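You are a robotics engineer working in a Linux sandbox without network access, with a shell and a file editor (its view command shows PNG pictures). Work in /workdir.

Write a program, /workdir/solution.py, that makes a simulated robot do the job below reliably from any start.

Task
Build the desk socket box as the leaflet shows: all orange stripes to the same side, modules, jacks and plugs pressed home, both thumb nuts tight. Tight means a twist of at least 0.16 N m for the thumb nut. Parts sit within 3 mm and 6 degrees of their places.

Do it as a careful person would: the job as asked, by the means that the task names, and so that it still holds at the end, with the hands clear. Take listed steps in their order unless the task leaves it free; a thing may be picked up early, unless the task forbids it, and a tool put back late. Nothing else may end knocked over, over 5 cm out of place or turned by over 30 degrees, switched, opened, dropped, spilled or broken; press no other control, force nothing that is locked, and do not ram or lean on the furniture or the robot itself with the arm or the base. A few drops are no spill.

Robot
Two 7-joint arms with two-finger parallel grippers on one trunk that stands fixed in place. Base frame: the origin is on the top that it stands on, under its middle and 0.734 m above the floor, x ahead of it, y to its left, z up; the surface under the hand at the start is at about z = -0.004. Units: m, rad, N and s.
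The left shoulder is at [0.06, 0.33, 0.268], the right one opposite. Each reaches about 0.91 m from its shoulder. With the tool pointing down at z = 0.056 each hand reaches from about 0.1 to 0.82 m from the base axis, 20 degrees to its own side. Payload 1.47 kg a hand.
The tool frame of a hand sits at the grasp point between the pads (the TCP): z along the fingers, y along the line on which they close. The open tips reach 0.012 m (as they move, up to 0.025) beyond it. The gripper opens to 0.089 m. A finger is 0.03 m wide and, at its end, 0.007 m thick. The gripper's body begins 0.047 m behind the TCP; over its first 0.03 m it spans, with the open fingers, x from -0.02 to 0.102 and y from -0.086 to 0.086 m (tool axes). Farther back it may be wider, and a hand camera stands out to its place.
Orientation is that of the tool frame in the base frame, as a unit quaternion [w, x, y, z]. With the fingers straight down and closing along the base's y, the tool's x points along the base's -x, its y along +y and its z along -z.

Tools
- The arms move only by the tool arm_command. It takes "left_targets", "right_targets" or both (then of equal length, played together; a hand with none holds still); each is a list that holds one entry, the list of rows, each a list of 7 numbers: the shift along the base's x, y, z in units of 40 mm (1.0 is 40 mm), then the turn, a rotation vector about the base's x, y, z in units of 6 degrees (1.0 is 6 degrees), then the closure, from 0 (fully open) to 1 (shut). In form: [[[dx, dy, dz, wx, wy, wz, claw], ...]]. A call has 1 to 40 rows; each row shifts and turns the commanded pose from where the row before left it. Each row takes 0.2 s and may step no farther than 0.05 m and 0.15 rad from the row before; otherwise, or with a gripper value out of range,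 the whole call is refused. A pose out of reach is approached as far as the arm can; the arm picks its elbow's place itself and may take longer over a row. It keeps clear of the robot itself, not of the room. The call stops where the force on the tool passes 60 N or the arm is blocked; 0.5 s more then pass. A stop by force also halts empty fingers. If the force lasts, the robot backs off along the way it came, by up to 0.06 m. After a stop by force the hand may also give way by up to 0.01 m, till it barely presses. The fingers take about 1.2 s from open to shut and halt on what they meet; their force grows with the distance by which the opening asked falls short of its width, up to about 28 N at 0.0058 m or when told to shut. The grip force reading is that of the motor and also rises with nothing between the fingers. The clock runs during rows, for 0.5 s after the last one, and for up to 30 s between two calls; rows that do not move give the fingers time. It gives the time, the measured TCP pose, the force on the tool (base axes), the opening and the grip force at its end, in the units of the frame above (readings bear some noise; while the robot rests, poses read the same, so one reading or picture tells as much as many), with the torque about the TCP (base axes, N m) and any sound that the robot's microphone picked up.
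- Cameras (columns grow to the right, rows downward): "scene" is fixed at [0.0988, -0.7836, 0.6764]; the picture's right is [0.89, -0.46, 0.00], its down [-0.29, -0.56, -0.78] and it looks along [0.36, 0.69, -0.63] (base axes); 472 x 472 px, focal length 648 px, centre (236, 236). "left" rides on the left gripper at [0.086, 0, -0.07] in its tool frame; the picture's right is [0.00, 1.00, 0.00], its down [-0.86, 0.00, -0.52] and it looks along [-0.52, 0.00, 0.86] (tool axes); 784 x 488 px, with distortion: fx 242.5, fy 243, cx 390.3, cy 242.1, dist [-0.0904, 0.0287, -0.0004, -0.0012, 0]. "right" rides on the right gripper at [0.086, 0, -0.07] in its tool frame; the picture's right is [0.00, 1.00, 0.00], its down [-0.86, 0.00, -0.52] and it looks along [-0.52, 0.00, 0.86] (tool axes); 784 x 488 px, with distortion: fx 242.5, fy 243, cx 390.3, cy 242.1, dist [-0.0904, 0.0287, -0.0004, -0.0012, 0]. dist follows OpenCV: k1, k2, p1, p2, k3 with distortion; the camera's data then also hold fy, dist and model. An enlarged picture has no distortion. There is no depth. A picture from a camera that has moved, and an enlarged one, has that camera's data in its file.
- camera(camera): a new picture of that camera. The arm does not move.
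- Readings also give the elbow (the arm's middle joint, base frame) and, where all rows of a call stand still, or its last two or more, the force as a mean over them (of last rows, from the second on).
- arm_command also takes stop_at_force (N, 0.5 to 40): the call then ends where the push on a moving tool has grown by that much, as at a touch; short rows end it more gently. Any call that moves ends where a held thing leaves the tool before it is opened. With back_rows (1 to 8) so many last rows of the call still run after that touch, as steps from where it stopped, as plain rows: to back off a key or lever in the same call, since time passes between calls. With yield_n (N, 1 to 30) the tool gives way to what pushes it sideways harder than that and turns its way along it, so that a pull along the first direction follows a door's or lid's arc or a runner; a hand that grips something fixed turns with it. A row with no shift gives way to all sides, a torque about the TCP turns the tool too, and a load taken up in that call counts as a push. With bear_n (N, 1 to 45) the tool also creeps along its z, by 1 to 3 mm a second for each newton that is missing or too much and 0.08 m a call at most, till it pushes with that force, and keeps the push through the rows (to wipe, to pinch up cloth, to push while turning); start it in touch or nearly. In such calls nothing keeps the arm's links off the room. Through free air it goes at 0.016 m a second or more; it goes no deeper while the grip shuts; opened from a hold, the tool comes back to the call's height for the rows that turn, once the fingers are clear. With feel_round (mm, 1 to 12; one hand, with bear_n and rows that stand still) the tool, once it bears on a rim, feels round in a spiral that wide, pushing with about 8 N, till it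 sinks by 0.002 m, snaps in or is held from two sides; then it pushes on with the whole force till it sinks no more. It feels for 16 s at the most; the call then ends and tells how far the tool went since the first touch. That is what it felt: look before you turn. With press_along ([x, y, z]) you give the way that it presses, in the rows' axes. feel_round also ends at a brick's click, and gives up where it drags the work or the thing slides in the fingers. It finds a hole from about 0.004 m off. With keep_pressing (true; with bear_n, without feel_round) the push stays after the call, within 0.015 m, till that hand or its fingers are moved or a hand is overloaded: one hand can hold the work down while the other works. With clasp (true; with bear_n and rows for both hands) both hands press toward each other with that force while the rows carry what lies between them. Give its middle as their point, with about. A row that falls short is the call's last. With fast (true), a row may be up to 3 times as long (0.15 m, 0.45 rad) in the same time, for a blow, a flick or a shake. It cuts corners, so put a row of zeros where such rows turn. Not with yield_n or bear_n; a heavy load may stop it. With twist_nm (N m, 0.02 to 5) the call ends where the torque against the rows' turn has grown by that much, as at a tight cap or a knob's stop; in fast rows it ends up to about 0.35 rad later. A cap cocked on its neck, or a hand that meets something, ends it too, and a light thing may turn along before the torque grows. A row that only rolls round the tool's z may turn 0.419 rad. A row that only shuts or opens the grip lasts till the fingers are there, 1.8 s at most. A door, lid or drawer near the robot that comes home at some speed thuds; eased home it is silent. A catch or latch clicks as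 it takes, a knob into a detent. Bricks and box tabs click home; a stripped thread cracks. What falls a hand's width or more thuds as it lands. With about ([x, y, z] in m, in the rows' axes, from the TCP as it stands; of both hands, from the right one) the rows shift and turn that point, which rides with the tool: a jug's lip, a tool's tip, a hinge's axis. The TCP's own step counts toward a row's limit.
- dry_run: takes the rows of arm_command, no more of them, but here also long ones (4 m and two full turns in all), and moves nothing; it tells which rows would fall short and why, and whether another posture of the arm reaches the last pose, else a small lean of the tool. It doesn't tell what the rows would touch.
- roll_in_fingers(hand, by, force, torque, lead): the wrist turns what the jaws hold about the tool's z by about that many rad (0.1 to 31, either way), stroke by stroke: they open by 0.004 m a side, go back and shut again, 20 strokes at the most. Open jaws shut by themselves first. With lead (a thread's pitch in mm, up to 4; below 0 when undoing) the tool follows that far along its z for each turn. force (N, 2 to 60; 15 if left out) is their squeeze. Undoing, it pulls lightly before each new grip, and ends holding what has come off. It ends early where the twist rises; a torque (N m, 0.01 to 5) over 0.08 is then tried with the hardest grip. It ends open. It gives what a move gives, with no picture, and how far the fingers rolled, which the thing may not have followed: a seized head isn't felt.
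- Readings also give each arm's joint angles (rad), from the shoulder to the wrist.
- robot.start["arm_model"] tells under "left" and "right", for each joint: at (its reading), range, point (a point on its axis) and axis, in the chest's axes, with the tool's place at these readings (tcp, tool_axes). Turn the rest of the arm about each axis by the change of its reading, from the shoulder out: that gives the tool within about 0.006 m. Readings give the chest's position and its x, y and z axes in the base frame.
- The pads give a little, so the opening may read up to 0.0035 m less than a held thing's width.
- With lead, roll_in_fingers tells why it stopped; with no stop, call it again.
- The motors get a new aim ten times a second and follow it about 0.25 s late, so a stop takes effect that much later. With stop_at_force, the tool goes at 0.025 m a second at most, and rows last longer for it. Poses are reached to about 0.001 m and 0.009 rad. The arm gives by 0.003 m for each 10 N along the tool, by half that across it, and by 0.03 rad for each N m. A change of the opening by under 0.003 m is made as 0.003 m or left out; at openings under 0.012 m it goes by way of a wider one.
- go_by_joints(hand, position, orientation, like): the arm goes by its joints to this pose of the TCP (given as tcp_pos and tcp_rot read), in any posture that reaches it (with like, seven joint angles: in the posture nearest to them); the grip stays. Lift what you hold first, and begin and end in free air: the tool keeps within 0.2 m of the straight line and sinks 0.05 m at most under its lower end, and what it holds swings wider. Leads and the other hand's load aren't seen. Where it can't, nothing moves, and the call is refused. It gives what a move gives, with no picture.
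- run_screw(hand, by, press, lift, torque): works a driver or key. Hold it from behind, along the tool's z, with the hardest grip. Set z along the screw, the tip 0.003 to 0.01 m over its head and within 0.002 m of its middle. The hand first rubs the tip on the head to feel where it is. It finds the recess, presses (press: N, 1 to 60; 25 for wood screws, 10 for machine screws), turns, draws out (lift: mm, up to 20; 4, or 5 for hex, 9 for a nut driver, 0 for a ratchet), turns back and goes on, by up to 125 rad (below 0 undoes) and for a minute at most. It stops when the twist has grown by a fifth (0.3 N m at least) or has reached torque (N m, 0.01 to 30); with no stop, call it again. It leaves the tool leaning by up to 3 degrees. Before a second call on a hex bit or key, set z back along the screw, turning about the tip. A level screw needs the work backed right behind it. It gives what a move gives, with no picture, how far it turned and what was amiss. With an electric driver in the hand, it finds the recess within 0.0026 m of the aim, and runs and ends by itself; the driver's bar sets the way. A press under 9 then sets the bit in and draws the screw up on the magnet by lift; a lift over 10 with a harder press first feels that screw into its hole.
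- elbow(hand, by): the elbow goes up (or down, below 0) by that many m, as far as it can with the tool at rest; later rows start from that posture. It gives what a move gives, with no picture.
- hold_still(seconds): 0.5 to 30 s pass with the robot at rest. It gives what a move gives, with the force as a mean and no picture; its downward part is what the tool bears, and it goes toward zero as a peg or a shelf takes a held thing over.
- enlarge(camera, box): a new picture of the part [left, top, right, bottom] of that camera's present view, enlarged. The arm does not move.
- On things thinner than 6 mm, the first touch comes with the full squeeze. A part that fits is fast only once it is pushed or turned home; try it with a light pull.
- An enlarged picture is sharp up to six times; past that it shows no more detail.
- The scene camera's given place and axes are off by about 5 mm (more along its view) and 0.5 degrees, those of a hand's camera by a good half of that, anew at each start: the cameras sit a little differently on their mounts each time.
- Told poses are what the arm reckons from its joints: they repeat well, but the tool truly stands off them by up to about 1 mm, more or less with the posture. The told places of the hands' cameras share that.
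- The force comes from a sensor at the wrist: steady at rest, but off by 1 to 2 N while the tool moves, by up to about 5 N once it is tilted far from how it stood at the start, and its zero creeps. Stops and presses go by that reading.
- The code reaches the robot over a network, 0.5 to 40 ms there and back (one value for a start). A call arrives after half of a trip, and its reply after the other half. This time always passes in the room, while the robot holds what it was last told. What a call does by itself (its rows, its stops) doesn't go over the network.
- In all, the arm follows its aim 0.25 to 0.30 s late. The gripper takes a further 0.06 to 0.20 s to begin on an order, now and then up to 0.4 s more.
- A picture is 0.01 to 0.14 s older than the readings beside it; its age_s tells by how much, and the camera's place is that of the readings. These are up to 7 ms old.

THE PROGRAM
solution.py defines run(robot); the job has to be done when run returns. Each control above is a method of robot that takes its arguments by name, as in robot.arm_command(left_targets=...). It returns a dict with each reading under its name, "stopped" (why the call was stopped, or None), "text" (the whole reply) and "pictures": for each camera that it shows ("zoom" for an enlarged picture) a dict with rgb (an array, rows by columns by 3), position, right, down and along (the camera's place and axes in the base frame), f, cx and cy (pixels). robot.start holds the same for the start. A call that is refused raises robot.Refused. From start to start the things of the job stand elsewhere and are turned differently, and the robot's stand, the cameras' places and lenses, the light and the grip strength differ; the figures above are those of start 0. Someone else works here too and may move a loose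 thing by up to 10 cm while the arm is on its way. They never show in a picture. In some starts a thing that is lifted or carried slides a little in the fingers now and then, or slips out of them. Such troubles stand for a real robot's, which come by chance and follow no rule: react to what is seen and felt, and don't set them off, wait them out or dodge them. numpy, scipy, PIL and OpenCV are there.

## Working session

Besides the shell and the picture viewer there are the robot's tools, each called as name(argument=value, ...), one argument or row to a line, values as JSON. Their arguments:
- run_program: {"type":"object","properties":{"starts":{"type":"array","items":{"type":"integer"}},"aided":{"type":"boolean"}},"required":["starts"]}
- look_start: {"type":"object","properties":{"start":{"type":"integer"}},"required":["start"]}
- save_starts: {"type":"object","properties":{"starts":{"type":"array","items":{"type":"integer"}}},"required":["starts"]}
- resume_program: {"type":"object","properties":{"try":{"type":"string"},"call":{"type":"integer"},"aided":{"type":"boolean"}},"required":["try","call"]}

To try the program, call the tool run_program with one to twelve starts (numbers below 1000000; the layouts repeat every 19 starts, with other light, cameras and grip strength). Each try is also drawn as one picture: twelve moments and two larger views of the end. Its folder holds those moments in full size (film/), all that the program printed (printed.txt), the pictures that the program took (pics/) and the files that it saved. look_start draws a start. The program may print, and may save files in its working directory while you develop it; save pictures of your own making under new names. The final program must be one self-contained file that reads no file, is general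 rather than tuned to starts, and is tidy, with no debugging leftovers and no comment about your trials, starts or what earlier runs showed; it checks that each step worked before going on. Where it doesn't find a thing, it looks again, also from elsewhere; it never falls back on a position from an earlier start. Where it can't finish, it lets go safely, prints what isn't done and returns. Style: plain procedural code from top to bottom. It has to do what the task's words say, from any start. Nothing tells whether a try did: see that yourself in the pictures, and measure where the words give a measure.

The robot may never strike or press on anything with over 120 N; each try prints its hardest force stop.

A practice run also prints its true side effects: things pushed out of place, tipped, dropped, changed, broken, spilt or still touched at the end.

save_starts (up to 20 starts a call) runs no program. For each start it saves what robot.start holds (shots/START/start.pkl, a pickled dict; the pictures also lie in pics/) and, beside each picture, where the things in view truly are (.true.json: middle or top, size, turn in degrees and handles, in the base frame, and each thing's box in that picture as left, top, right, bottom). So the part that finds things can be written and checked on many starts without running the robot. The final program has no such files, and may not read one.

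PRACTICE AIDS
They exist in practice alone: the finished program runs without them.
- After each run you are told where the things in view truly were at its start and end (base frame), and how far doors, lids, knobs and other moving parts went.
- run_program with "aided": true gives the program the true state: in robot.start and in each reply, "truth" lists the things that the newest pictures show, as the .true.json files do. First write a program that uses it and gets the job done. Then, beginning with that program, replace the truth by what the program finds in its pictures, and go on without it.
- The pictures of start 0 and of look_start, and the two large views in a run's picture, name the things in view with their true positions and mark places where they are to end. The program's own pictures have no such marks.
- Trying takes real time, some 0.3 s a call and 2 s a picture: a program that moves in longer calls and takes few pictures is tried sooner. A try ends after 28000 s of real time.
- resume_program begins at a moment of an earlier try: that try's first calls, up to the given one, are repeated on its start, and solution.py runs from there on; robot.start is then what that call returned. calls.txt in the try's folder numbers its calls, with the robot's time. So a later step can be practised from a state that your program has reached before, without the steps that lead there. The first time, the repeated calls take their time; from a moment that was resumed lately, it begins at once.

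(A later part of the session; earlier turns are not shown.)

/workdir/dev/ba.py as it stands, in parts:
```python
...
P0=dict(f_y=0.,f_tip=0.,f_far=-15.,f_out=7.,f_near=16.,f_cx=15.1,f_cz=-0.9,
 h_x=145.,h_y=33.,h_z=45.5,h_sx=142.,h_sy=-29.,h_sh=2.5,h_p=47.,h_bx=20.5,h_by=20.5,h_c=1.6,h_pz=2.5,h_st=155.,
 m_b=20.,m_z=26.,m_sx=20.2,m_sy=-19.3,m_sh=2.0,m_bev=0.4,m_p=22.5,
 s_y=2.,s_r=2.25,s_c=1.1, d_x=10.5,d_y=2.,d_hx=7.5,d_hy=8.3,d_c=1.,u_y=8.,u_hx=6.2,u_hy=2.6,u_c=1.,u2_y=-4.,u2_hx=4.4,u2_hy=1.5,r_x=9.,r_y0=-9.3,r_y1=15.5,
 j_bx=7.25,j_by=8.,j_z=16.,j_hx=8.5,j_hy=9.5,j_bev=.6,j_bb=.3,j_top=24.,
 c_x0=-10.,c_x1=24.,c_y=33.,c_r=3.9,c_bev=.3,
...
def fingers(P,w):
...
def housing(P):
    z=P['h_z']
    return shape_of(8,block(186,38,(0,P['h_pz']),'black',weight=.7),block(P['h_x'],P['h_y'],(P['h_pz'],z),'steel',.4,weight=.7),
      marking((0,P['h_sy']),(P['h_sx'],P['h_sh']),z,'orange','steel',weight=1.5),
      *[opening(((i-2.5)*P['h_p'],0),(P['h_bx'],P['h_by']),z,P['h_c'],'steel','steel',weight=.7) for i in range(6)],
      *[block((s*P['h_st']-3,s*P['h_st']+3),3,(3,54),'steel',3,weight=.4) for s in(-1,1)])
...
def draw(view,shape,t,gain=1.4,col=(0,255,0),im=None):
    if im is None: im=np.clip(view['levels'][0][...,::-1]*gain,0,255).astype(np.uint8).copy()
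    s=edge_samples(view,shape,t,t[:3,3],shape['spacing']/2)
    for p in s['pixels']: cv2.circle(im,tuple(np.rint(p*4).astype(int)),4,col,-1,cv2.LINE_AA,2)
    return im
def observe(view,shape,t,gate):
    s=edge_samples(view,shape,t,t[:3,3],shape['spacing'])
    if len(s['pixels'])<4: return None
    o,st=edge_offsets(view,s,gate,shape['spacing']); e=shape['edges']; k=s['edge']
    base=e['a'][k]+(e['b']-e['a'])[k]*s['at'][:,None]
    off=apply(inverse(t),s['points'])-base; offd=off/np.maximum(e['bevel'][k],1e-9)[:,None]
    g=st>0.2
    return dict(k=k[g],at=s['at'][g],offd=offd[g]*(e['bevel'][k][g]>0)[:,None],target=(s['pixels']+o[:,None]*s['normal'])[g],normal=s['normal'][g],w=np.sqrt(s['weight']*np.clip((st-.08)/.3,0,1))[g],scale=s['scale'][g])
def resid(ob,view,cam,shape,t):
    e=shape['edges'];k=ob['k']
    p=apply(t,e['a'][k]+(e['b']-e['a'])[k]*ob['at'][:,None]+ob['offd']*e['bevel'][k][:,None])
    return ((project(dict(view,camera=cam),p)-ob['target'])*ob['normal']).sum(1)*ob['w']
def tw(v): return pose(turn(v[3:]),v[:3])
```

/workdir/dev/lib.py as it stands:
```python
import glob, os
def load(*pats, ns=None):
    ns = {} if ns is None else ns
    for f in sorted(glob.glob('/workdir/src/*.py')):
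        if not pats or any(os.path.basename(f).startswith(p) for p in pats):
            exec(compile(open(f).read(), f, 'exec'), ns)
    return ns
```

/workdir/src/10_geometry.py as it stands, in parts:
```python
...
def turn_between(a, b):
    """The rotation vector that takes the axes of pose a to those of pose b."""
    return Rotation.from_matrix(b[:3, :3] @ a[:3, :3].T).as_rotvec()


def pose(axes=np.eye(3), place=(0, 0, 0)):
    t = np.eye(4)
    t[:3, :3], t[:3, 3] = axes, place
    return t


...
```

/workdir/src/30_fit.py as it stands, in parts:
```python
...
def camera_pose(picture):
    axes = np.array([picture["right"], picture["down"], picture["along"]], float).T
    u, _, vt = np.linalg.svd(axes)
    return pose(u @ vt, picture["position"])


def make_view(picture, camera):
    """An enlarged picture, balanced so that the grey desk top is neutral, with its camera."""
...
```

View /workdir/v/a.png

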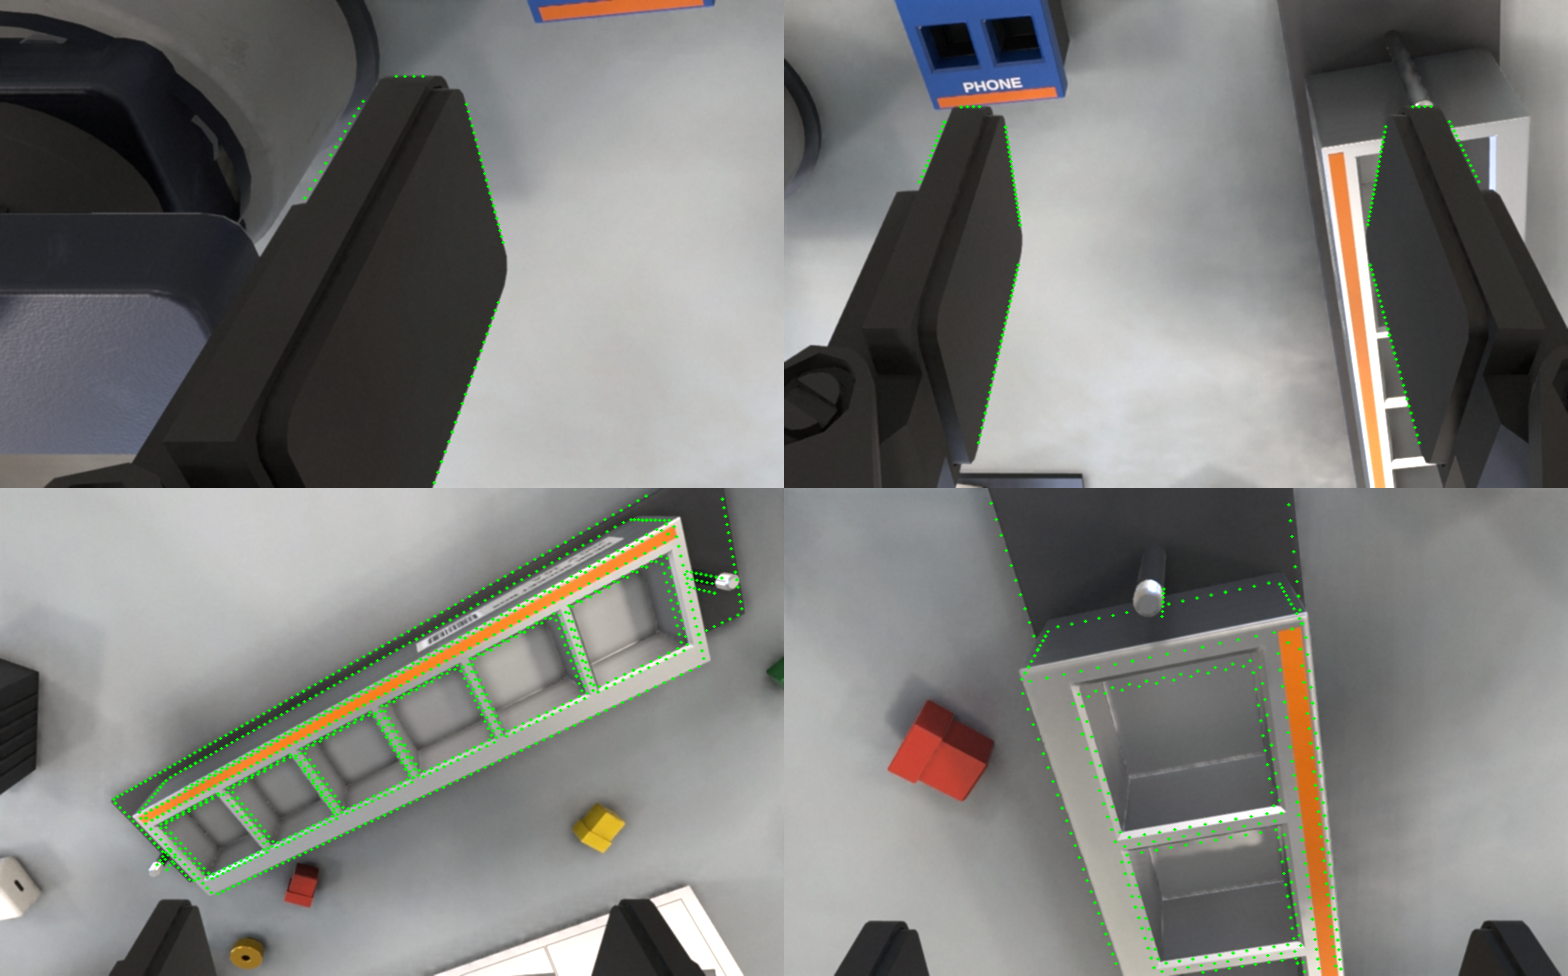

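```bash
cd /workdir; cat > dev/ba2.py <<'E'
exec(open('/workdir/dev/ba.py').read())
from scipy.sparse import lil_matrix
sets=pickle.load(open('dev/sets.pkl','rb'))
P=dict(P0,h_z=44,h_x=143.5,h_sx=141,h_p=46.5,h_st=154,h_bx=20.3,h_by=20.3)
keys=[k for k in P if k[:2] in('f_','h_') and k not in('f_near','f_cx')]
for S in sets:
    S['fv']=[make_view(d['pic'],S['K']@S['mount']) for d in S['fs']]
    S['hv']=[make_view(d['pic'],camera_pose(d['pic'])@S['mount']) for d in S['H']]
    S['told']=[camera_pose(d['pic']) for d in S['H']]
    S['dv']=[np.eye(4) for d in S['H']]
    tr=S['H'][0]['t']; S['T']=pose(S['T'][:3,:3],[tr['centre'][0],tr['centre'][1],tr['foot_top_z'][0]])
SV=np.array([.4*MM]*3+[.06*DEG]*3)
for it,gate in enumerate(np.array([2.5,2,1.5,1,.7,.5,.4,.3,.3])*MM):
    hs=housing(P)
    for S in sets:
        for v in S['fv']: v['camera']=S['K']@S['mount']
        for v,c,dv in zip(S['hv'],S['told'],S['dv']): v['camera']=c@dv@S['mount']
        S['fo']=[observe(v,fingers(P,d['w']),np.eye(4),min(gate,1*MM)) for v,d in zip(S['fv'],S['fs'])]
        S['ho']=[observe(v,hs,S['T'],gate) for v in S['hv']]
    # linearise
    nP=len(keys); idx=nP; cols={}
    for S in sets:
        S['im']=idx; idx+=6; S['iT']=idx; idx+=4; S['iv']=idx; idx+=6*len(S['H'])
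    A=np.zeros((idx,idx)); b=np.zeros(idx); tot=[]
    hsP=[housing(dict(P,**{k:P[k]+.05})) if k[0]=='h' else None for k in keys]
    def add(r,J,c,noise):
        w=1/(1+(r/noise)**2)**1.5/noise**2; A[np.ix_(c,c)]+=J.T*w@J; b[c]-=J.T*w@r
    for S in sets:
        for v,d,ob in zip(S['fv'],S['fs'],S['fo']):
            f=lambda P_,m: resid(ob,v,S['K']@S['mount']@tw(m),fingers(P_,d['w']),np.eye(4))
            r=f(P,np.zeros(6)); J=[];c=[]
            for i,k in enumerate(keys):
                if k[0]=='f': J.append((f(dict(P,**{k:P[k]+.05}),np.zeros(6))-r)/.05); c.append(i)
            for i in range(6): J.append((f(P,np.eye(6)[i]*1e-5)-r)/1e-5); c.append(S['im']+i)
            add(r,np.array(J).T,c,max(.8,.4*min(gate,MM)*np.median(ob['scale']))); tot.append(('f',np.median(abs(r))))
        for n,(v,ob) in enumerate(zip(S['hv'],S['ho'])):
            def f(sh=hs,m=np.zeros(6),dv=np.zeros(6),t=np.zeros(4)): return resid(ob,v,S['told'][n]@S['dv'][n]@tw(dv)@S['mount']@tw(m),sh,S['T']@tw(np.r_[t[:3],0,0,t[3]]))
            r=f(); J=[];c=[]
            for i,k in enumerate(keys):
                if k[0]=='h': J.append((f(sh=hsP[i])-r)/.05); c.append(i)
            for i in range(6):
                J.append((f(m=np.eye(6)[i]*1e-5)-r)/1e-5); c.append(S['im']+i)
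                J.append((f(dv=np.eye(6)[i]*1e-5)-r)/1e-5); c.append(S['iv']+6*n+i)
                k=S['iv']+6*n+i; cur=np.r_[S['dv'][n][:3,3],turn_between(np.eye(4),S['dv'][n])][i]; A[k,k]+=SV[i]**-2; b[k]-=cur*SV[i]**-2
            for i in range(4): J.append((f(t=np.eye(4)[i]*1e-5)-r)/1e-5); c.append(S['iT']+i)
            add(r,np.array(J).T,c,max(.8,.4*gate*np.median(ob['scale']))); tot.append(('h',np.median(abs(r))))
    A[np.arange(nP),np.arange(nP)]+=1
    x=np.linalg.solve(A,b)
    for i,k in enumerate(keys): P[k]+=x[i]
    for S in sets:
        S['mount']=S['mount']@tw(x[S['im']:S['im']+6]); t=x[S['iT']:S['iT']+4]; S['T']=S['T']@tw(np.r_[t[:3],0,0,t[3]])
        S['dv']=[dv@tw(x[S['iv']+6*n:S['iv']+6*n+6]) for n,dv in enumerate(S['dv'])]
    print(it,[round(np.mean([v for k,v in tot if k==q]),2) for q in 'fh'])
print({k:round(float(P[k]),2) for k in keys})
for S in sets:
    tr=S['H'][0]['t']
    print(S['s'],S['h'],'mount',np.round(S['mount'][:3,3]/MM,2),np.round(turn_between(np.eye(4),S['mount'])/DEG,2),'T',np.round(S['T'][:3,3]/MM,2),tr['centre'],tr['foot_top_z'][0],round(turn_between(np.eye(4),S['T'])[2]/DEG,2),'dv rms',np.round(np.std([np.r_[d[:3,3]/MM,turn_between(np.eye(4),d)/DEG] for d in S['dv']],0),2))
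S=sets[0]
cv2.imwrite('v/a.png',np.hstack([draw(S['hv'][i],housing(P),S['T']) for i in(2,5)]))
for S in sets: del S['fv'],S['hv']
pickle.dump((sets,P),open('dev/sets2.pkl','wb'))
E
time python3 dev/ba2.py
```

```text
0 [np.float64(0.5), np.float64(1.68)]
1 [np.float64(0.36), np.float64(0.85)]
2 [np.float64(0.42), np.float64(0.55)]
3 [np.float64(0.44), np.float64(0.38)]
4 [np.float64(0.48), np.float64(0.26)]
5 [np.float64(0.41), np.float64(0.22)]
6 [np.float64(0.35), np.float64(0.21)]
7 [np.float64(0.3), np.float64(0.2)]
8 [np.float64(0.27), np.float64(0.18)]
{'f_y': -0.1, 'f_tip': -1.21, 'f_far': -14.24, 'f_out': 6.97, 'f_cz': -1.14, 'h_x': 142.63, 'h_y': 32.87, 'h_z': 43.67, 'h_sx': 143.49, 'h_sy': -28.55, 'h_sh': 2.47, 'h_p': 46.89, 'h_bx': 21.01, 'h_by': 20.85, 'h_c': 1.45, 'h_pz': 3.15, 'h_st': 155.64}
8 left mount [-2.55 -0.85  1.39] [ 0.22 -0.18  0.1 ] T [ 3.0473e+02 -1.1711e+02 -2.7000e-01] [0.305, -0.117, 0.025] -0.002 -78.53 dv rms [0.06 0.25 0.39 0.01 0.02 0.02]
8 right mount [-0.06 -1.53  1.32] [ 0.18 -0.15  0.08] T [ 305.07 -117.42   -0.56] [0.305, -0.117, 0.025] -0.002 -78.57 dv rms [0.22 0.27 0.31 0.03 0.02 0.01]
9 left mount [ 2.16 -2.45  0.33] [ 0.17  0.05 -0.03] T [279.41 -78.55  -5.34] [0.279, -0.079, 0.02] -0.007 -88.94 dv rms [0.17 0.35 0.46 0.03 0.05 0.02]
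9 right mount [ 0.2   1.49 -3.09] [-0.41 -0.15  0.01] T [279.32 -79.08  -5.1 ] [0.279, -0.079, 0.02] -0.007 -89.02 dv rms [0.23 0.51 0.52 0.04 0.04 0.03]
14 left mount [ 0.43 -1.7   3.37] [-0.32  0.15 -0.26] T [ 191.45 -152.74   -5.02] [0.191, -0.153, 0.02] -0.007 -99.18 dv rms [0.21 0.34 0.18 0.03 0.04 0.05]
14 right mount [-3.44  3.41  0.33] [ 0.1  -0.18 -0.29] T [ 191.37 -153.21   -4.47] [0.191, -0.153, 0.02] -0.007 -99.12 dv rms [0.17 0.24 0.41 0.02 0.04 0.02]
real	0m4.883s
user	0m4.381s
sys	0m0.752s
```

View /workdir/v/a.png

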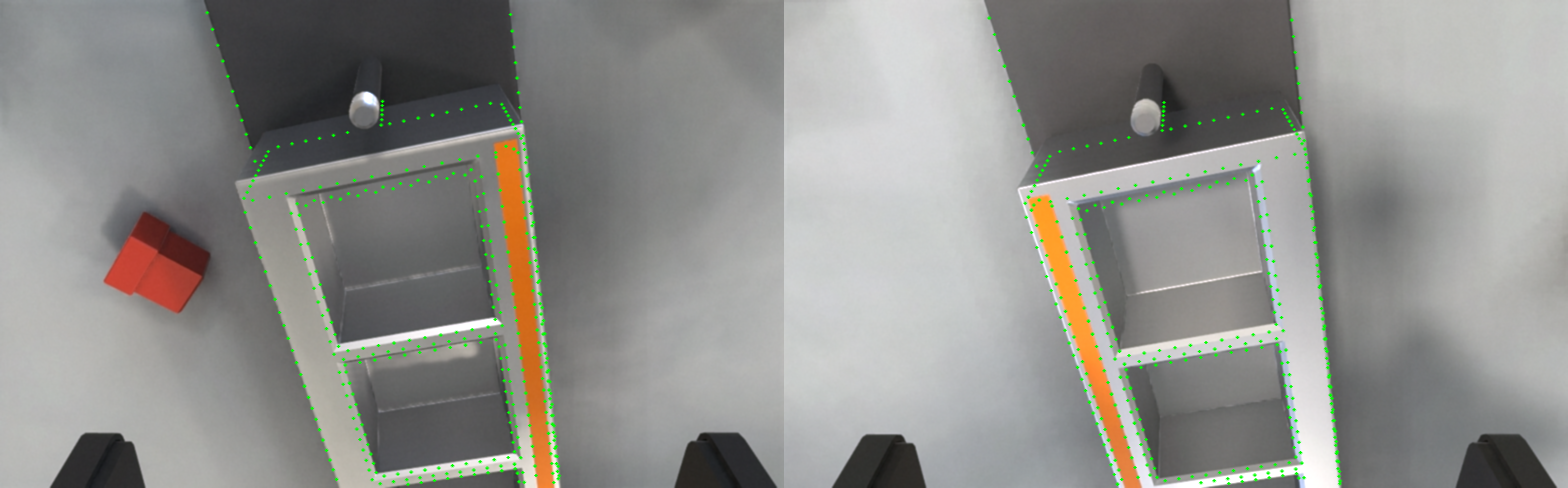

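```bash
cd /workdir; sed -i 's/^P=dict(P0,h_z=44.*/P=dict(P0,h_z=44,h_x=147,h_sx=144,h_p=48,h_st=157,h_bx=21,h_by=21,h_c=1.5,h_pz=3,h_sy=-28.5,f_tip=-1,f_far=-14.5)/; s/\[2.5,2,1.5,1,.7,.5,.4,.3,.3\]/[1.5,1,1,.7,.7,.5,.5,.4,.4,.3,.3,.3,.3]/; s/^    print(it,/    if it>11: print(it,/' dev/ba2.py; sed -i '1a np.set_printoptions(suppress=True,linewidth=200)' dev/ba2.py; python3 dev/ba2.py
```

```text
12 [np.float64(0.16), np.float64(0.13)]
{'f_y': -0.1, 'f_tip': -1.87, 'f_far': -14.07, 'f_out': 7.06, 'f_cz': -1.58, 'h_x': 148.21, 'h_y': 32.86, 'h_z': 43.69, 'h_sx': 145.23, 'h_sy': -28.55, 'h_sh': 2.47, 'h_p': 48.05, 'h_bx': 20.85, 'h_by': 20.85, 'h_c': 1.44, 'h_pz': 3.23, 'h_st': 158.75}
8 left mount [-2.63 -0.75  0.76] [ 0.18 -0.15  0.08] T [ 304.74 -117.37    0.31] [0.305, -0.117, 0.025] -0.002 -78.51 dv rms [0.09 0.14 0.2  0.02 0.01 0.02]
8 right mount [-0.27 -1.37  0.68] [ 0.17 -0.06  0.06] T [ 304.93 -117.16    0.07] [0.305, -0.117, 0.025] -0.002 -78.53 dv rms [0.12 0.17 0.16 0.03 0.02 0.01]
9 left mount [ 2.17 -2.28 -0.35] [ 0.17  0.04 -0.04] T [279.35 -79.42  -4.75] [0.279, -0.079, 0.02] -0.007 -88.94 dv rms [0.09 0.08 0.21 0.02 0.01 0.01]
9 right mount [ 0.21  1.8  -3.81] [-0.34 -0.16  0.02] T [279.33 -79.48  -4.46] [0.279, -0.079, 0.02] -0.007 -89.02 dv rms [0.24 0.24 0.32 0.03 0.02 0.03]
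14 left mount [ 0.44 -1.47  2.71] [-0.3   0.14 -0.26] T [ 191.54 -152.14   -4.54] [0.191, -0.153, 0.02] -0.007 -99.17 dv rms [0.22 0.11 0.2  0.02 0.02 0.05]
14 right mount [-3.48  3.56 -0.3 ] [ 0.07 -0.16 -0.29] T [ 191.28 -153.06   -3.91] [0.191, -0.153, 0.02] -0.007 -99.11 dv rms [0.25 0.36 0.48 0.04 0.03 0.02]
```

View /workdir/v/a.png

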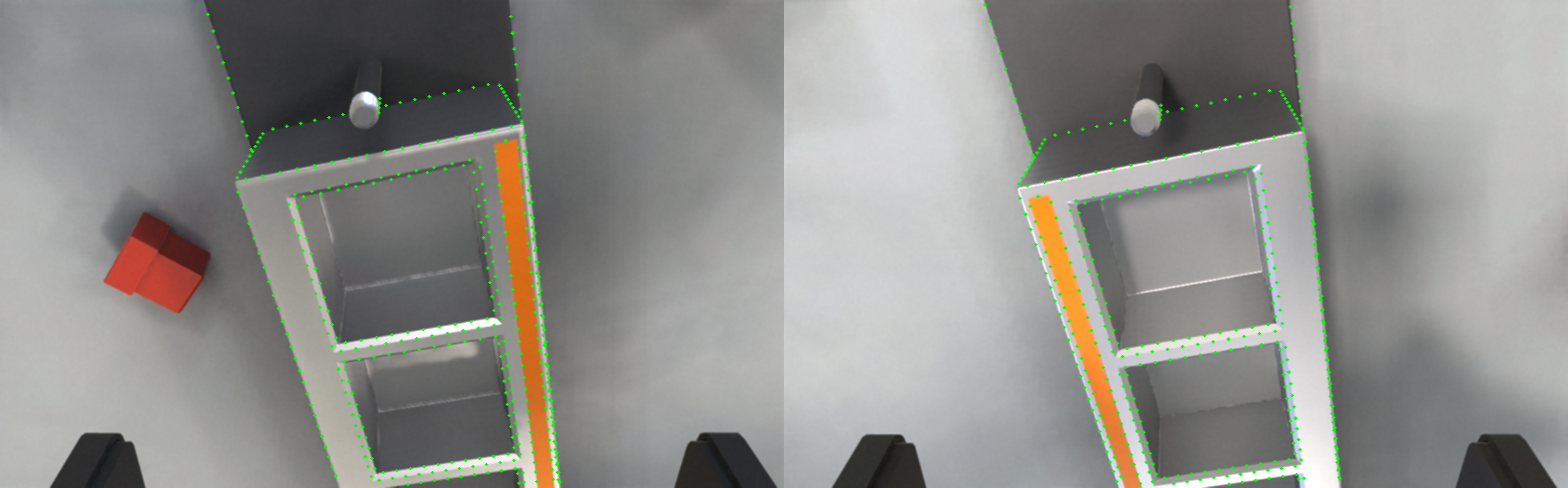

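```bash
cd /workdir; python3 - <<'E'
s=open('dev/ba2.py').read()
s=s.replace("keys=[k","P.update(h_x=148.2,h_sx=145.2,h_st=158.7,h_fs=0.,h_z=43.7)\nkeys=[k")
s=s.replace("v['camera']=S['K']@S['mount']","v['camera']=S['K']@S['mount']; v['f']=v.setdefault('f0',v['f'])*(1+P['h_fs']/100)")
s=s.replace("v['camera']=c@dv@S['mount']","v['camera']=c@dv@S['mount']; v['f']=v.setdefault('f0',v['f'])*(1+P['h_fs']/100)")
s=s.replace("t=np.zeros(4)): return resid(ob,v,","t=np.zeros(4),fs=0): return resid(ob,dict(v,f=v['f']*(1+fs/100)),")
s=s.replace("J.append((f(sh=hsP[i])-r)/.05)","J.append((f(sh=hsP[i],fs=.05*(k=='h_fs'))-r)/.05)")
s=s.replace("[1.5,1,1,.7,.7,.5,.5,.4,.4,.3,.3,.3,.3]","[1.5,1,1,.7,.7,.5,.5,.4,.4]+[.3]*12").replace("it>11","it>19")
s=s.replace("A[np.arange(nP),np.arange(nP)]+=1","A[np.arange(nP),np.arange(nP)]+=.1")
open('dev/ba2.py','w').write(s)
E
python3 dev/ba2.py
```

```text
20 [np.float64(0.19), np.float64(0.14)]
{'f_y': -0.1, 'f_tip': -1.18, 'f_far': -14.13, 'f_out': 7.03, 'f_cz': -0.97, 'h_x': 148.19, 'h_y': 32.87, 'h_z': 43.82, 'h_sx': 145.24, 'h_sy': -28.56, 'h_sh': 2.47, 'h_p': 48.05, 'h_bx': 20.85, 'h_by': 20.86, 'h_c': 1.44, 'h_pz': 3.33, 'h_st': 158.74, 'h_fs': -0.1}
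8 left mount [-2.62 -1.02  1.47] [ 0.2  -0.15  0.09] T [ 304.77 -117.4    -0.42] [0.305, -0.117, 0.025] -0.002 -78.51 dv rms [0.09 0.13 0.16 0.02 0.01 0.02]
8 right mount [-0.26 -1.65  1.38] [ 0.18 -0.06  0.06] T [ 304.98 -117.12   -0.64] [0.305, -0.117, 0.025] -0.002 -78.53 dv rms [0.13 0.2  0.14 0.02 0.02 0.01]
9 left mount [ 2.14 -2.7   0.44] [ 0.1   0.06 -0.03] T [279.29 -79.16  -5.44] [0.279, -0.079, 0.02] -0.007 -88.94 dv rms [0.19 0.34 0.48 0.04 0.03 0.02]
9 right mount [ 0.21  1.46 -3.06] [-0.36 -0.16  0.01] T [279.39 -79.17  -5.2 ] [0.279, -0.079, 0.02] -0.007 -89.01 dv rms [0.35 0.45 0.5  0.03 0.03 0.03]
14 left mount [ 0.47 -1.84  3.46] [-0.34  0.13 -0.25] T [ 191.51 -152.5    -5.29] [0.191, -0.153, 0.02] -0.007 -99.18 dv rms [0.25 0.52 0.27 0.04 0.03 0.05]
14 right mount [-3.48  3.28  0.41] [ 0.09 -0.16 -0.29] T [ 191.33 -153.02   -4.61] [0.191, -0.153, 0.02] -0.007 -99.11 dv rms [0.23 0.32 0.45 0.04 0.03 0.02]
```

```bash
cd /workdir; ls; ls dev src runs v; wc -l src/*.py dev/*.py
```

```text
dev
pics
runs
shots
solution.py
src
start0
v
dev:
ba.py
ba1.py
ba2.py
base0.py
last.sh
lib.py
o2.py
ortho.py
ov.py
sets.pkl
sets2.pkl
tile.py
tr.py

runs:
002_start1
003_start0
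004_start12
005_start2
006_start2
007_start2
008_start2
009_start2
009_start3
009_start4
009_start5
010_start14
010_start8
010_start9

src:
00_head.py
10_geometry.py
20_build.py
30_fit.py

v:
a.png
ov0.png
ov1.png
    7 src/00_head.py
   50 src/10_geometry.py
   71 src/20_build.py
  180 src/30_fit.py
   55 dev/ba.py
   24 dev/ba1.py
   63 dev/ba2.py
   46 dev/base0.py
    7 dev/lib.py
   14 dev/o2.py
   26 dev/ortho.py
   14 dev/ov.py
   11 dev/tile.py
   24 dev/tr.py
  592 total
```

```bash
cd /workdir; cat src/00_head.py src/10_geometry.py src/20_build.py src/30_fit.py
```

```text
"""Builds the desk socket box: modules, jacks, end caps, thumb nuts and plugs, in the leaflet's order."""
import itertools

import cv2
import numpy as np
from scipy.spatial.transform import Rotation
from scipy.stats import qmc
# ---------------------------------------------------------------- poses

MM = 0.001
DEG = np.pi / 180
X, Y, Z = np.eye(3)


def unit(v):
    return v / np.maximum(np.linalg.norm(v, axis=-1, keepdims=True), 1e-12)


def turn(vector):
    return cv2.Rodrigues(np.asarray(vector, float))[0]


def turn_between(a, b):
    """The rotation vector that takes the axes of pose a to those of pose b."""
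    return Rotation.from_matrix(b[:3, :3] @ a[:3, :3].T).as_rotvec()


def pose(axes=np.eye(3), place=(0, 0, 0)):
    t = np.eye(4)
    t[:3, :3], t[:3, 3] = axes, place
    return t


def inverse(t):
    return pose(t[:3, :3].T, -t[:3, :3].T @ t[:3, 3])


def shifted(t, by):
    return pose(t[:3, :3], t[:3, 3] + by)


def nudged(t, step, about):
    """Pose t shifted by step[:3] and turned by step[3:] about a point."""
    r = turn(step[3:])
    return pose(r @ t[:3, :3], about + r @ (t[:3, 3] - about) + step[:3])


def apply(t, points):
    return points @ t[:3, :3].T + t[:3, 3]


def wrap(angle):
    return (angle + np.pi) % (2 * np.pi) - np.pi


def corners(lo, hi):
    return np.array(list(itertools.product(*zip(lo, hi))))
# ---------------------------------------------------------------- shapes, in millimetres

PAINT = dict(desk=(110, 110, 110), steel=(150, 150, 150), grey=(85, 85, 88), white=(190, 190, 185), black=(38, 38, 38),
             hole=(10, 10, 10), orange=(190, 95, 35), red=(160, 48, 48), blue=(42, 70, 135), yellow=(185, 150, 35),
             green=(50, 120, 55), purple=(88, 50, 135), brass=(180, 135, 40))


def contrast(inside, outside):
    """The change of colour to expect across an edge; zeros where it may go either way."""
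    a, b = np.array(PAINT[inside], float), np.array(PAINT[outside], float)
    tint = (a - a.mean()) / (a.mean() + 30) - (b - b.mean()) / (b.mean() + 30)
    if np.linalg.norm(tint) > 0.25:
        return unit(tint) * 1.3
    return np.sign(a.mean() - b.mean()) * np.full(3, 0.45) * (abs(np.log(a.mean() / b.mean())) > 0.8)


def edge(a, b, n1, n2, change, bevel=0.0, printed=False, weight=1.0):
    return dict(a=np.multiply(a, MM), b=np.multiply(b, MM), n1=unit(np.array(n1, float)), n2=unit(np.array(n2, float)),
                contrast=change, bevel=bevel * MM, printed=printed, weight=weight)


def block(x, y, z, paint, bevel=0.0, behind="desk", weight=1.0):
    """A box from its three spans; a single number stands for a span either way from zero."""
    lo, hi = np.array([(-s, s) if np.isscalar(s) else s for s in (x, y, z)], float).T
    edges, axes = [], np.eye(3)
    for i, s, t in itertools.product(range(3), (-1, 1), (-1, 1)):
        j, k = (i + 1) % 3, (i + 2) % 3
        if hi[i] - lo[i] > 2 * bevel + 1.5:
            at = (lo + hi) / 2 + (s * axes[j] + t * axes[k]) * (hi - lo) / 2
            half = axes[i] * ((hi[i] - lo[i]) / 2 - bevel - 0.3)
            edges.append(edge(at - half, at + half, s * axes[j], t * axes[k], contrast(paint, behind), bevel, False, weight))
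    return dict(boxes=[np.array([lo, hi]) * MM], paints=[paint], edges=edges)


def outline(middle, half, z, sides):
    """Ends and outward direction of each side of a rectangle or regular polygon."""
    angles = (np.arange(sides + 1) + 0.5) * 2 * np.pi / sides
    ring = np.column_stack([np.cos(angles), np.sin(angles)]) * (np.sqrt(2) if sides == 4 else 1) * half + middle
    ring = np.column_stack([ring, np.full(sides + 1, z)])
    return [(a, b, unit(np.cross(b - a, Z))) for a, b in zip(ring, ring[1:])]


def marking(middle, half, z, paint, ground, sides=4, weight=1.0, face=Z):
    return dict(edges=[edge(a, b, face, out, contrast(paint, ground), 0, True, weight)
                       for a, b, out in outline(middle, half, z, sides)])


def opening(middle, half, z, chamfer, paint, ground, sides=4, weight=1.0):
    """A hole in a top face, with the outer and the inner edge of its chamfer."""
    edges = [edge(a, b, Z, out, np.zeros(3), 0, True, 0.5 * weight) for a, b, out in outline(middle, np.add(half, chamfer), z, sides)]
    edges += [edge(a, b, Z - 1.3 * out, out, contrast(paint, ground), 0, True, weight) for a, b, out in outline(middle, half, z - chamfer, sides)]
    return dict(edges=edges)


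def disc(radius, z, paint, sides=12):
    edges = [edge(a, b, face, out, contrast(paint, "desk"))
             for height, face in zip(z, (-Z, Z)) for a, b, out in outline((0, 0), radius, height, sides)]
    ring = outline((0, 0), radius, z[0], sides)
    edges += [edge(b, b + Z * (z[1] - z[0]), n1, n2, contrast(paint, "desk"), weight=0.5)
              for (_, b, n1), (_, _, n2) in zip(ring, ring[1:] + ring[:1])]
    boxes = [np.array([[-a, -b, z[0]], [a, b, z[1]]]) * MM for a, b in radius * np.array([[0.87, 0.5], [0.5, 0.87]])]
    return dict(boxes=boxes, paints=[paint] * 2, edges=edges)


def shape_of(spacing, *pieces):
    edges = [e for p in pieces for e in p["edges"]]
    boxes = np.array([b for p in pieces for b in p.get("boxes", [])]).reshape(-1, 2, 3)
    ends = np.array([e[k] for e in edges for k in "ab"] + list(boxes.reshape(-1, 3)))
    return dict(edges={k: np.array([e[k] for e in edges]) for k in edges[0]}, boxes=boxes, spacing=spacing * MM,
                paints=[c for p in pieces for c in p.get("paints", [])], lo=ends.min(0), hi=ends.max(0),
                middle=(ends.min(0) + ends.max(0)) / 2)
# ---------------------------------------------------------------- fitting a shape to a picture

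def camera_pose(picture):
    axes = np.array([picture["right"], picture["down"], picture["along"]], float).T
    u, _, vt = np.linalg.svd(axes)
    return pose(u @ vt, picture["position"])


def make_view(picture, camera):
    """An enlarged picture, balanced so that the grey desk top is neutral, with its camera."""
    rgb = np.asarray(picture["rgb"], np.float32)
    few = rgb[::6, ::6].reshape(-1, 3)
    tint = np.log((few + 4) / (few.mean(1, keepdims=True) + 4))
    plain = (np.abs(tint).max(1) < 0.2) & (few.mean(1) > 35) & (few.max(1) < 250)
    if plain.mean() > 0.1:
        rgb = rgb * np.exp(-np.median(tint[plain], 0)).astype(np.float32)
    levels = [cv2.GaussianBlur(rgb, (0, 0), 0.7)]
    for _ in range(3):
        levels.append(cv2.pyrDown(levels[-1]))
    return dict(levels=levels, camera=camera, f=float(picture["f"]), size=np.array(rgb.shape[1::-1]),
                centre=np.array([picture["cx"], picture["cy"]]) - 0.5, screens=[])


def project(view, points):
    c = apply(inverse(view["camera"]), points)
    return c[..., :2] / np.maximum(c[..., 2:], 0.01) * view["f"] + view["centre"]


def onto_level(view, pixels, z):
    """Where the rays of these pixels meet the level plane at height z."""
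    rays = np.concatenate([(pixels - view["centre"]) / view["f"], np.ones_like(pixels[..., :1])], -1)
    rays = rays @ view["camera"][:3, :3].T
    eye = view["camera"][:3, 3]
    return eye + rays * (z - eye[2]) / np.minimum(rays[..., 2:], -0.05)


def colours_at(view, pixels, level=0):
    at = (pixels / 2 ** level).astype(np.float32).reshape(len(pixels), -1, 2)
    found = cv2.remap(view["levels"][level], at, None, cv2.INTER_LINEAR, borderMode=cv2.BORDER_REPLICATE)
    return found.reshape(pixels.shape[:-1] + (3,))


def hidden(points, eye, t, boxes, grow):
    """Which points are hidden from the eye by the boxes of a shape at pose t."""
    back = inverse(t)
    start, towards = apply(back, points), apply(back, eye) - apply(back, points)
    length = np.linalg.norm(towards, axis=1, keepdims=True)
    rate = length / np.where(np.abs(towards) < 1e-9, 1e-9, towards)
    a = (boxes[None, :, 0] - grow - start[:, None]) * rate[:, None]
    b = (boxes[None, :, 1] + grow - start[:, None]) * rate[:, None]
    enter, leave = np.minimum(a, b).max(2), np.maximum(a, b).min(2)
    return ((leave > np.maximum(enter, 2.5 * MM if grow < 0 else 0)) & (enter < length)).any(1)


def visible_points(view, shape, t, points):
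    eye = view["camera"][:3, 3]
    pixels = project(view, points)
    good = ((pixels > 3) & (pixels < view["size"] - 4)).all(1)
    if len(shape["boxes"]):
        good &= ~hidden(points, eye, t, shape["boxes"], -0.4 * MM)
    for other, boxes in view["screens"]:
        good &= ~hidden(points, eye, other, boxes, 0.5 * MM)
    return good


def edge_samples(view, shape, t, about, spacing):
    """Points on the visible edges, with their outward normals and their rates of motion along these."""
    e, eye, r = shape["edges"], view["camera"][:3, 3], t[:3, :3]
    count = np.maximum(1, np.round(np.linalg.norm(e["b"] - e["a"], axis=1) / spacing)).astype(int)
    k = np.repeat(np.arange(len(count)), count)
    s = (np.arange(len(k)) - np.repeat(np.cumsum(count) - count, count) + 0.5) / count[k]
    points = apply(t, e["a"][k] + (e["b"] - e["a"])[k] * s[:, None])
    along, n1, n2 = unit(e["b"] - e["a"])[k] @ r.T, e["n1"][k] @ r.T, e["n2"][k] @ r.T
    ray = unit(eye - points)
    f1, f2, printed = (n1 * ray).sum(1), (n2 * ray).sum(1), e["printed"][k]
    crease = (np.minimum(f1, f2) > 0) & ~printed
    side = unit(np.cross(ray, along))
    side *= np.where((side * np.where(printed[:, None], n2, n1 + n2)).sum(1) < 0, -1, 1)[:, None]
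    bevel = e["bevel"][k, None]
    points = points + bevel * (np.where(crease[:, None], unit(n1 + n2), side) - n1 - n2)
    good = np.where(printed, f1 > 0.15, np.where(crease, np.minimum(f1, f2) > 0.2, np.maximum(f1, f2) > 0.05))
    good &= (np.abs((ray * along).sum(1)) < 0.97) & visible_points(view, shape, t, points)
    points, along, side, crease, k, s = (v[good] for v in (points, along, side, crease, k, s))
    pixels = project(view, points)
    tangent = unit(project(view, points + 1e-4 * along) - pixels)
    normal = tangent[:, ::-1] * [-1, 1]
    rate = ((project(view, points + 1e-4 * side) - pixels) * normal).sum(1, keepdims=True) / 1e-4
    pull = side * np.abs(rate)
    return dict(pixels=pixels, tangent=tangent, normal=normal * np.sign(rate), scale=np.abs(rate[:, 0]),
                rates=np.hstack([pull, np.cross(points - about, pull)]), points=points, edge=k, at=s,
                contrast=e["contrast"][k] * ~crease[:, None], weight=e["weight"][k] * np.where(crease, 0.5, 1))


def edge_strength(view, samples, reach, step, spacing):
    """How much the picture looks like each edge, at steps along its normal; from 0 to 1."""
    level = int(np.clip(np.floor(np.log2(max(step, 1)) + 0.3), 0, 3))
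    offsets = np.arange(-reach - 1, reach + 2) * step
    width = np.minimum(samples["scale"] * spacing * 0.3, 6 * step)[:, None, None]
    line = samples["pixels"][:, None] + offsets[None, :, None] * samples["normal"][:, None]
    rgb = sum(colours_at(view, line + j * width * samples["tangent"][:, None], level) for j in (-1, 0, 1)) / 3
    light = cv2.blur(rgb.mean(2), (7, 1))[:, 1:-1, None] + 15
    slope = (rgb[:, :-2] - rgb[:, 2:]) / light
    signed = (slope * samples["contrast"][:, None]).sum(2)
    strength = np.where(samples["contrast"].any(1)[:, None], np.maximum(signed, 0), np.linalg.norm(slope, axis=2) * 0.7)
    return strength / (strength + 0.15)


def search_pose(view, shape, t, about, span, spacing, tries):
    """The best of many poses within span (three shifts, three turns) of t, and its score."""
    samples = edge_samples(view, shape, t, about, spacing)
    if len(samples["pixels"]) < 6:
        return t, 0.0
    steps = SPREAD[:tries] * span
    moves = steps @ samples["rates"].T
    step = max(1.0, np.percentile(np.abs(moves[:50]), 80) / 5)
    reach = int(np.abs(moves).max() / step) + 2
    strength = edge_strength(view, samples, reach, step, spacing).astype(np.float32)
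    strength = cv2.GaussianBlur(strength, (5, 1), 0.8) - 0.5 * cv2.blur(strength, (13, 1))
    found = strength[np.arange(len(strength)), np.rint(moves / step).astype(int) + reach]
    scores = found @ samples["weight"] / samples["weight"].sum() - 0.01 * (SPREAD[:tries] ** 2).mean(1)
    best = int(np.argmax(scores))
    return nudged(t, steps[best], about), float(scores[best])


def edge_offsets(view, samples, gate, spacing):
    """How far, in pixels, the nearest fitting edge of the picture lies from each sample, and its strength."""
    gate = max(2.0, gate * np.median(samples["scale"]))
    reach = int(gate) + 2
    strength = edge_strength(view, samples, reach, 1.0, spacing)
    offsets = np.arange(1 - reach, reach)
    before, middle, after = strength[:, :-2], strength[:, 1:-1], strength[:, 2:]
    peaks = middle * ((middle >= before) & (middle > after)) * np.exp(-(offsets / gate) ** 2)
    i, j = np.arange(len(peaks)), peaks.argmax(1)
    a, b, c = (v[i, j] / (1.001 - v[i, j]) for v in (before, middle, after))
    return offsets[j] + np.clip(0.5 * (a - c) / np.minimum(a - 2 * b + c, -1e-6), -0.5, 0.5), middle[i, j] * (peaks[i, j] > 0)


def polish_pose(views, shapes, t, about, sigma, prior, spacing, gates):
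    """Least squares on the edges in all views, held to the prior pose by sigma; also the share of edges met."""
    share = 0.0
    for gate in gates:
        rates, offsets, weights, total = [], [], [], 0.0
        for view, shape in zip(views, shapes):
            samples = edge_samples(view, shape, t, apply(t, about), spacing)
            if len(samples["pixels"]) < 4:
                continue
            offset, strength = edge_offsets(view, samples, gate, spacing)
            noise = np.maximum(0.4 * gate * samples["scale"], 0.8)
            rates.append(samples["rates"] / noise[:, None])
            offsets.append(offset / noise)
            weights.append(samples["weight"] * np.clip((strength - 0.08) / 0.3, 0, 1))
            total += samples["weight"].sum()
        if not rates:
            return t, 0.0
        rates, offsets, weights = np.vstack(rates), np.concatenate(offsets), np.concatenate(weights)
        away = np.concatenate([apply(t, about) - apply(prior, about), turn_between(prior, t)])
        step = np.zeros(6)
        for _ in range(4):
            w = weights / (1 + (offsets - rates @ step) ** 2) ** 1.5
            step = np.linalg.solve(rates.T * w @ rates + np.diag(sigma ** -2.0), rates.T * w @ offsets - away / sigma ** 2)
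        share = float(weights @ (np.abs(offsets - rates @ step) < 1.6) / total)
        t = nudged(t, step, apply(t, about))
    return t, share


def fit_pose(view, shape, guess, span, sigma=None):
    """The pose of a shape within about span of the guess, and the share of its edges that were found."""
    span = np.asarray(span, float)
    sigma = np.maximum(span if sigma is None else np.asarray(sigma, float), 1e-5)
    t, about, spacing = guess, shape["middle"], shape["spacing"]
    pixel = np.linalg.norm(apply(t, about) - view["camera"][:3, 3]) / view["f"]
    while True:
        t, _ = search_pose(view, shape, t, apply(t, about), span, 1.5 * spacing, 2500)
        if span[:3].max() < max(1.6 * MM, 4 * pixel):
            break
        span = span * 0.4
    return polish_pose([view], [shape], t, about, sigma, guess, spacing, (0.7 * MM, 0.5 * MM, 0.35 * MM))


SPREAD = np.vstack([np.zeros(6), 2 * qmc.Halton(6, seed=0).random(4000) - 1])
```

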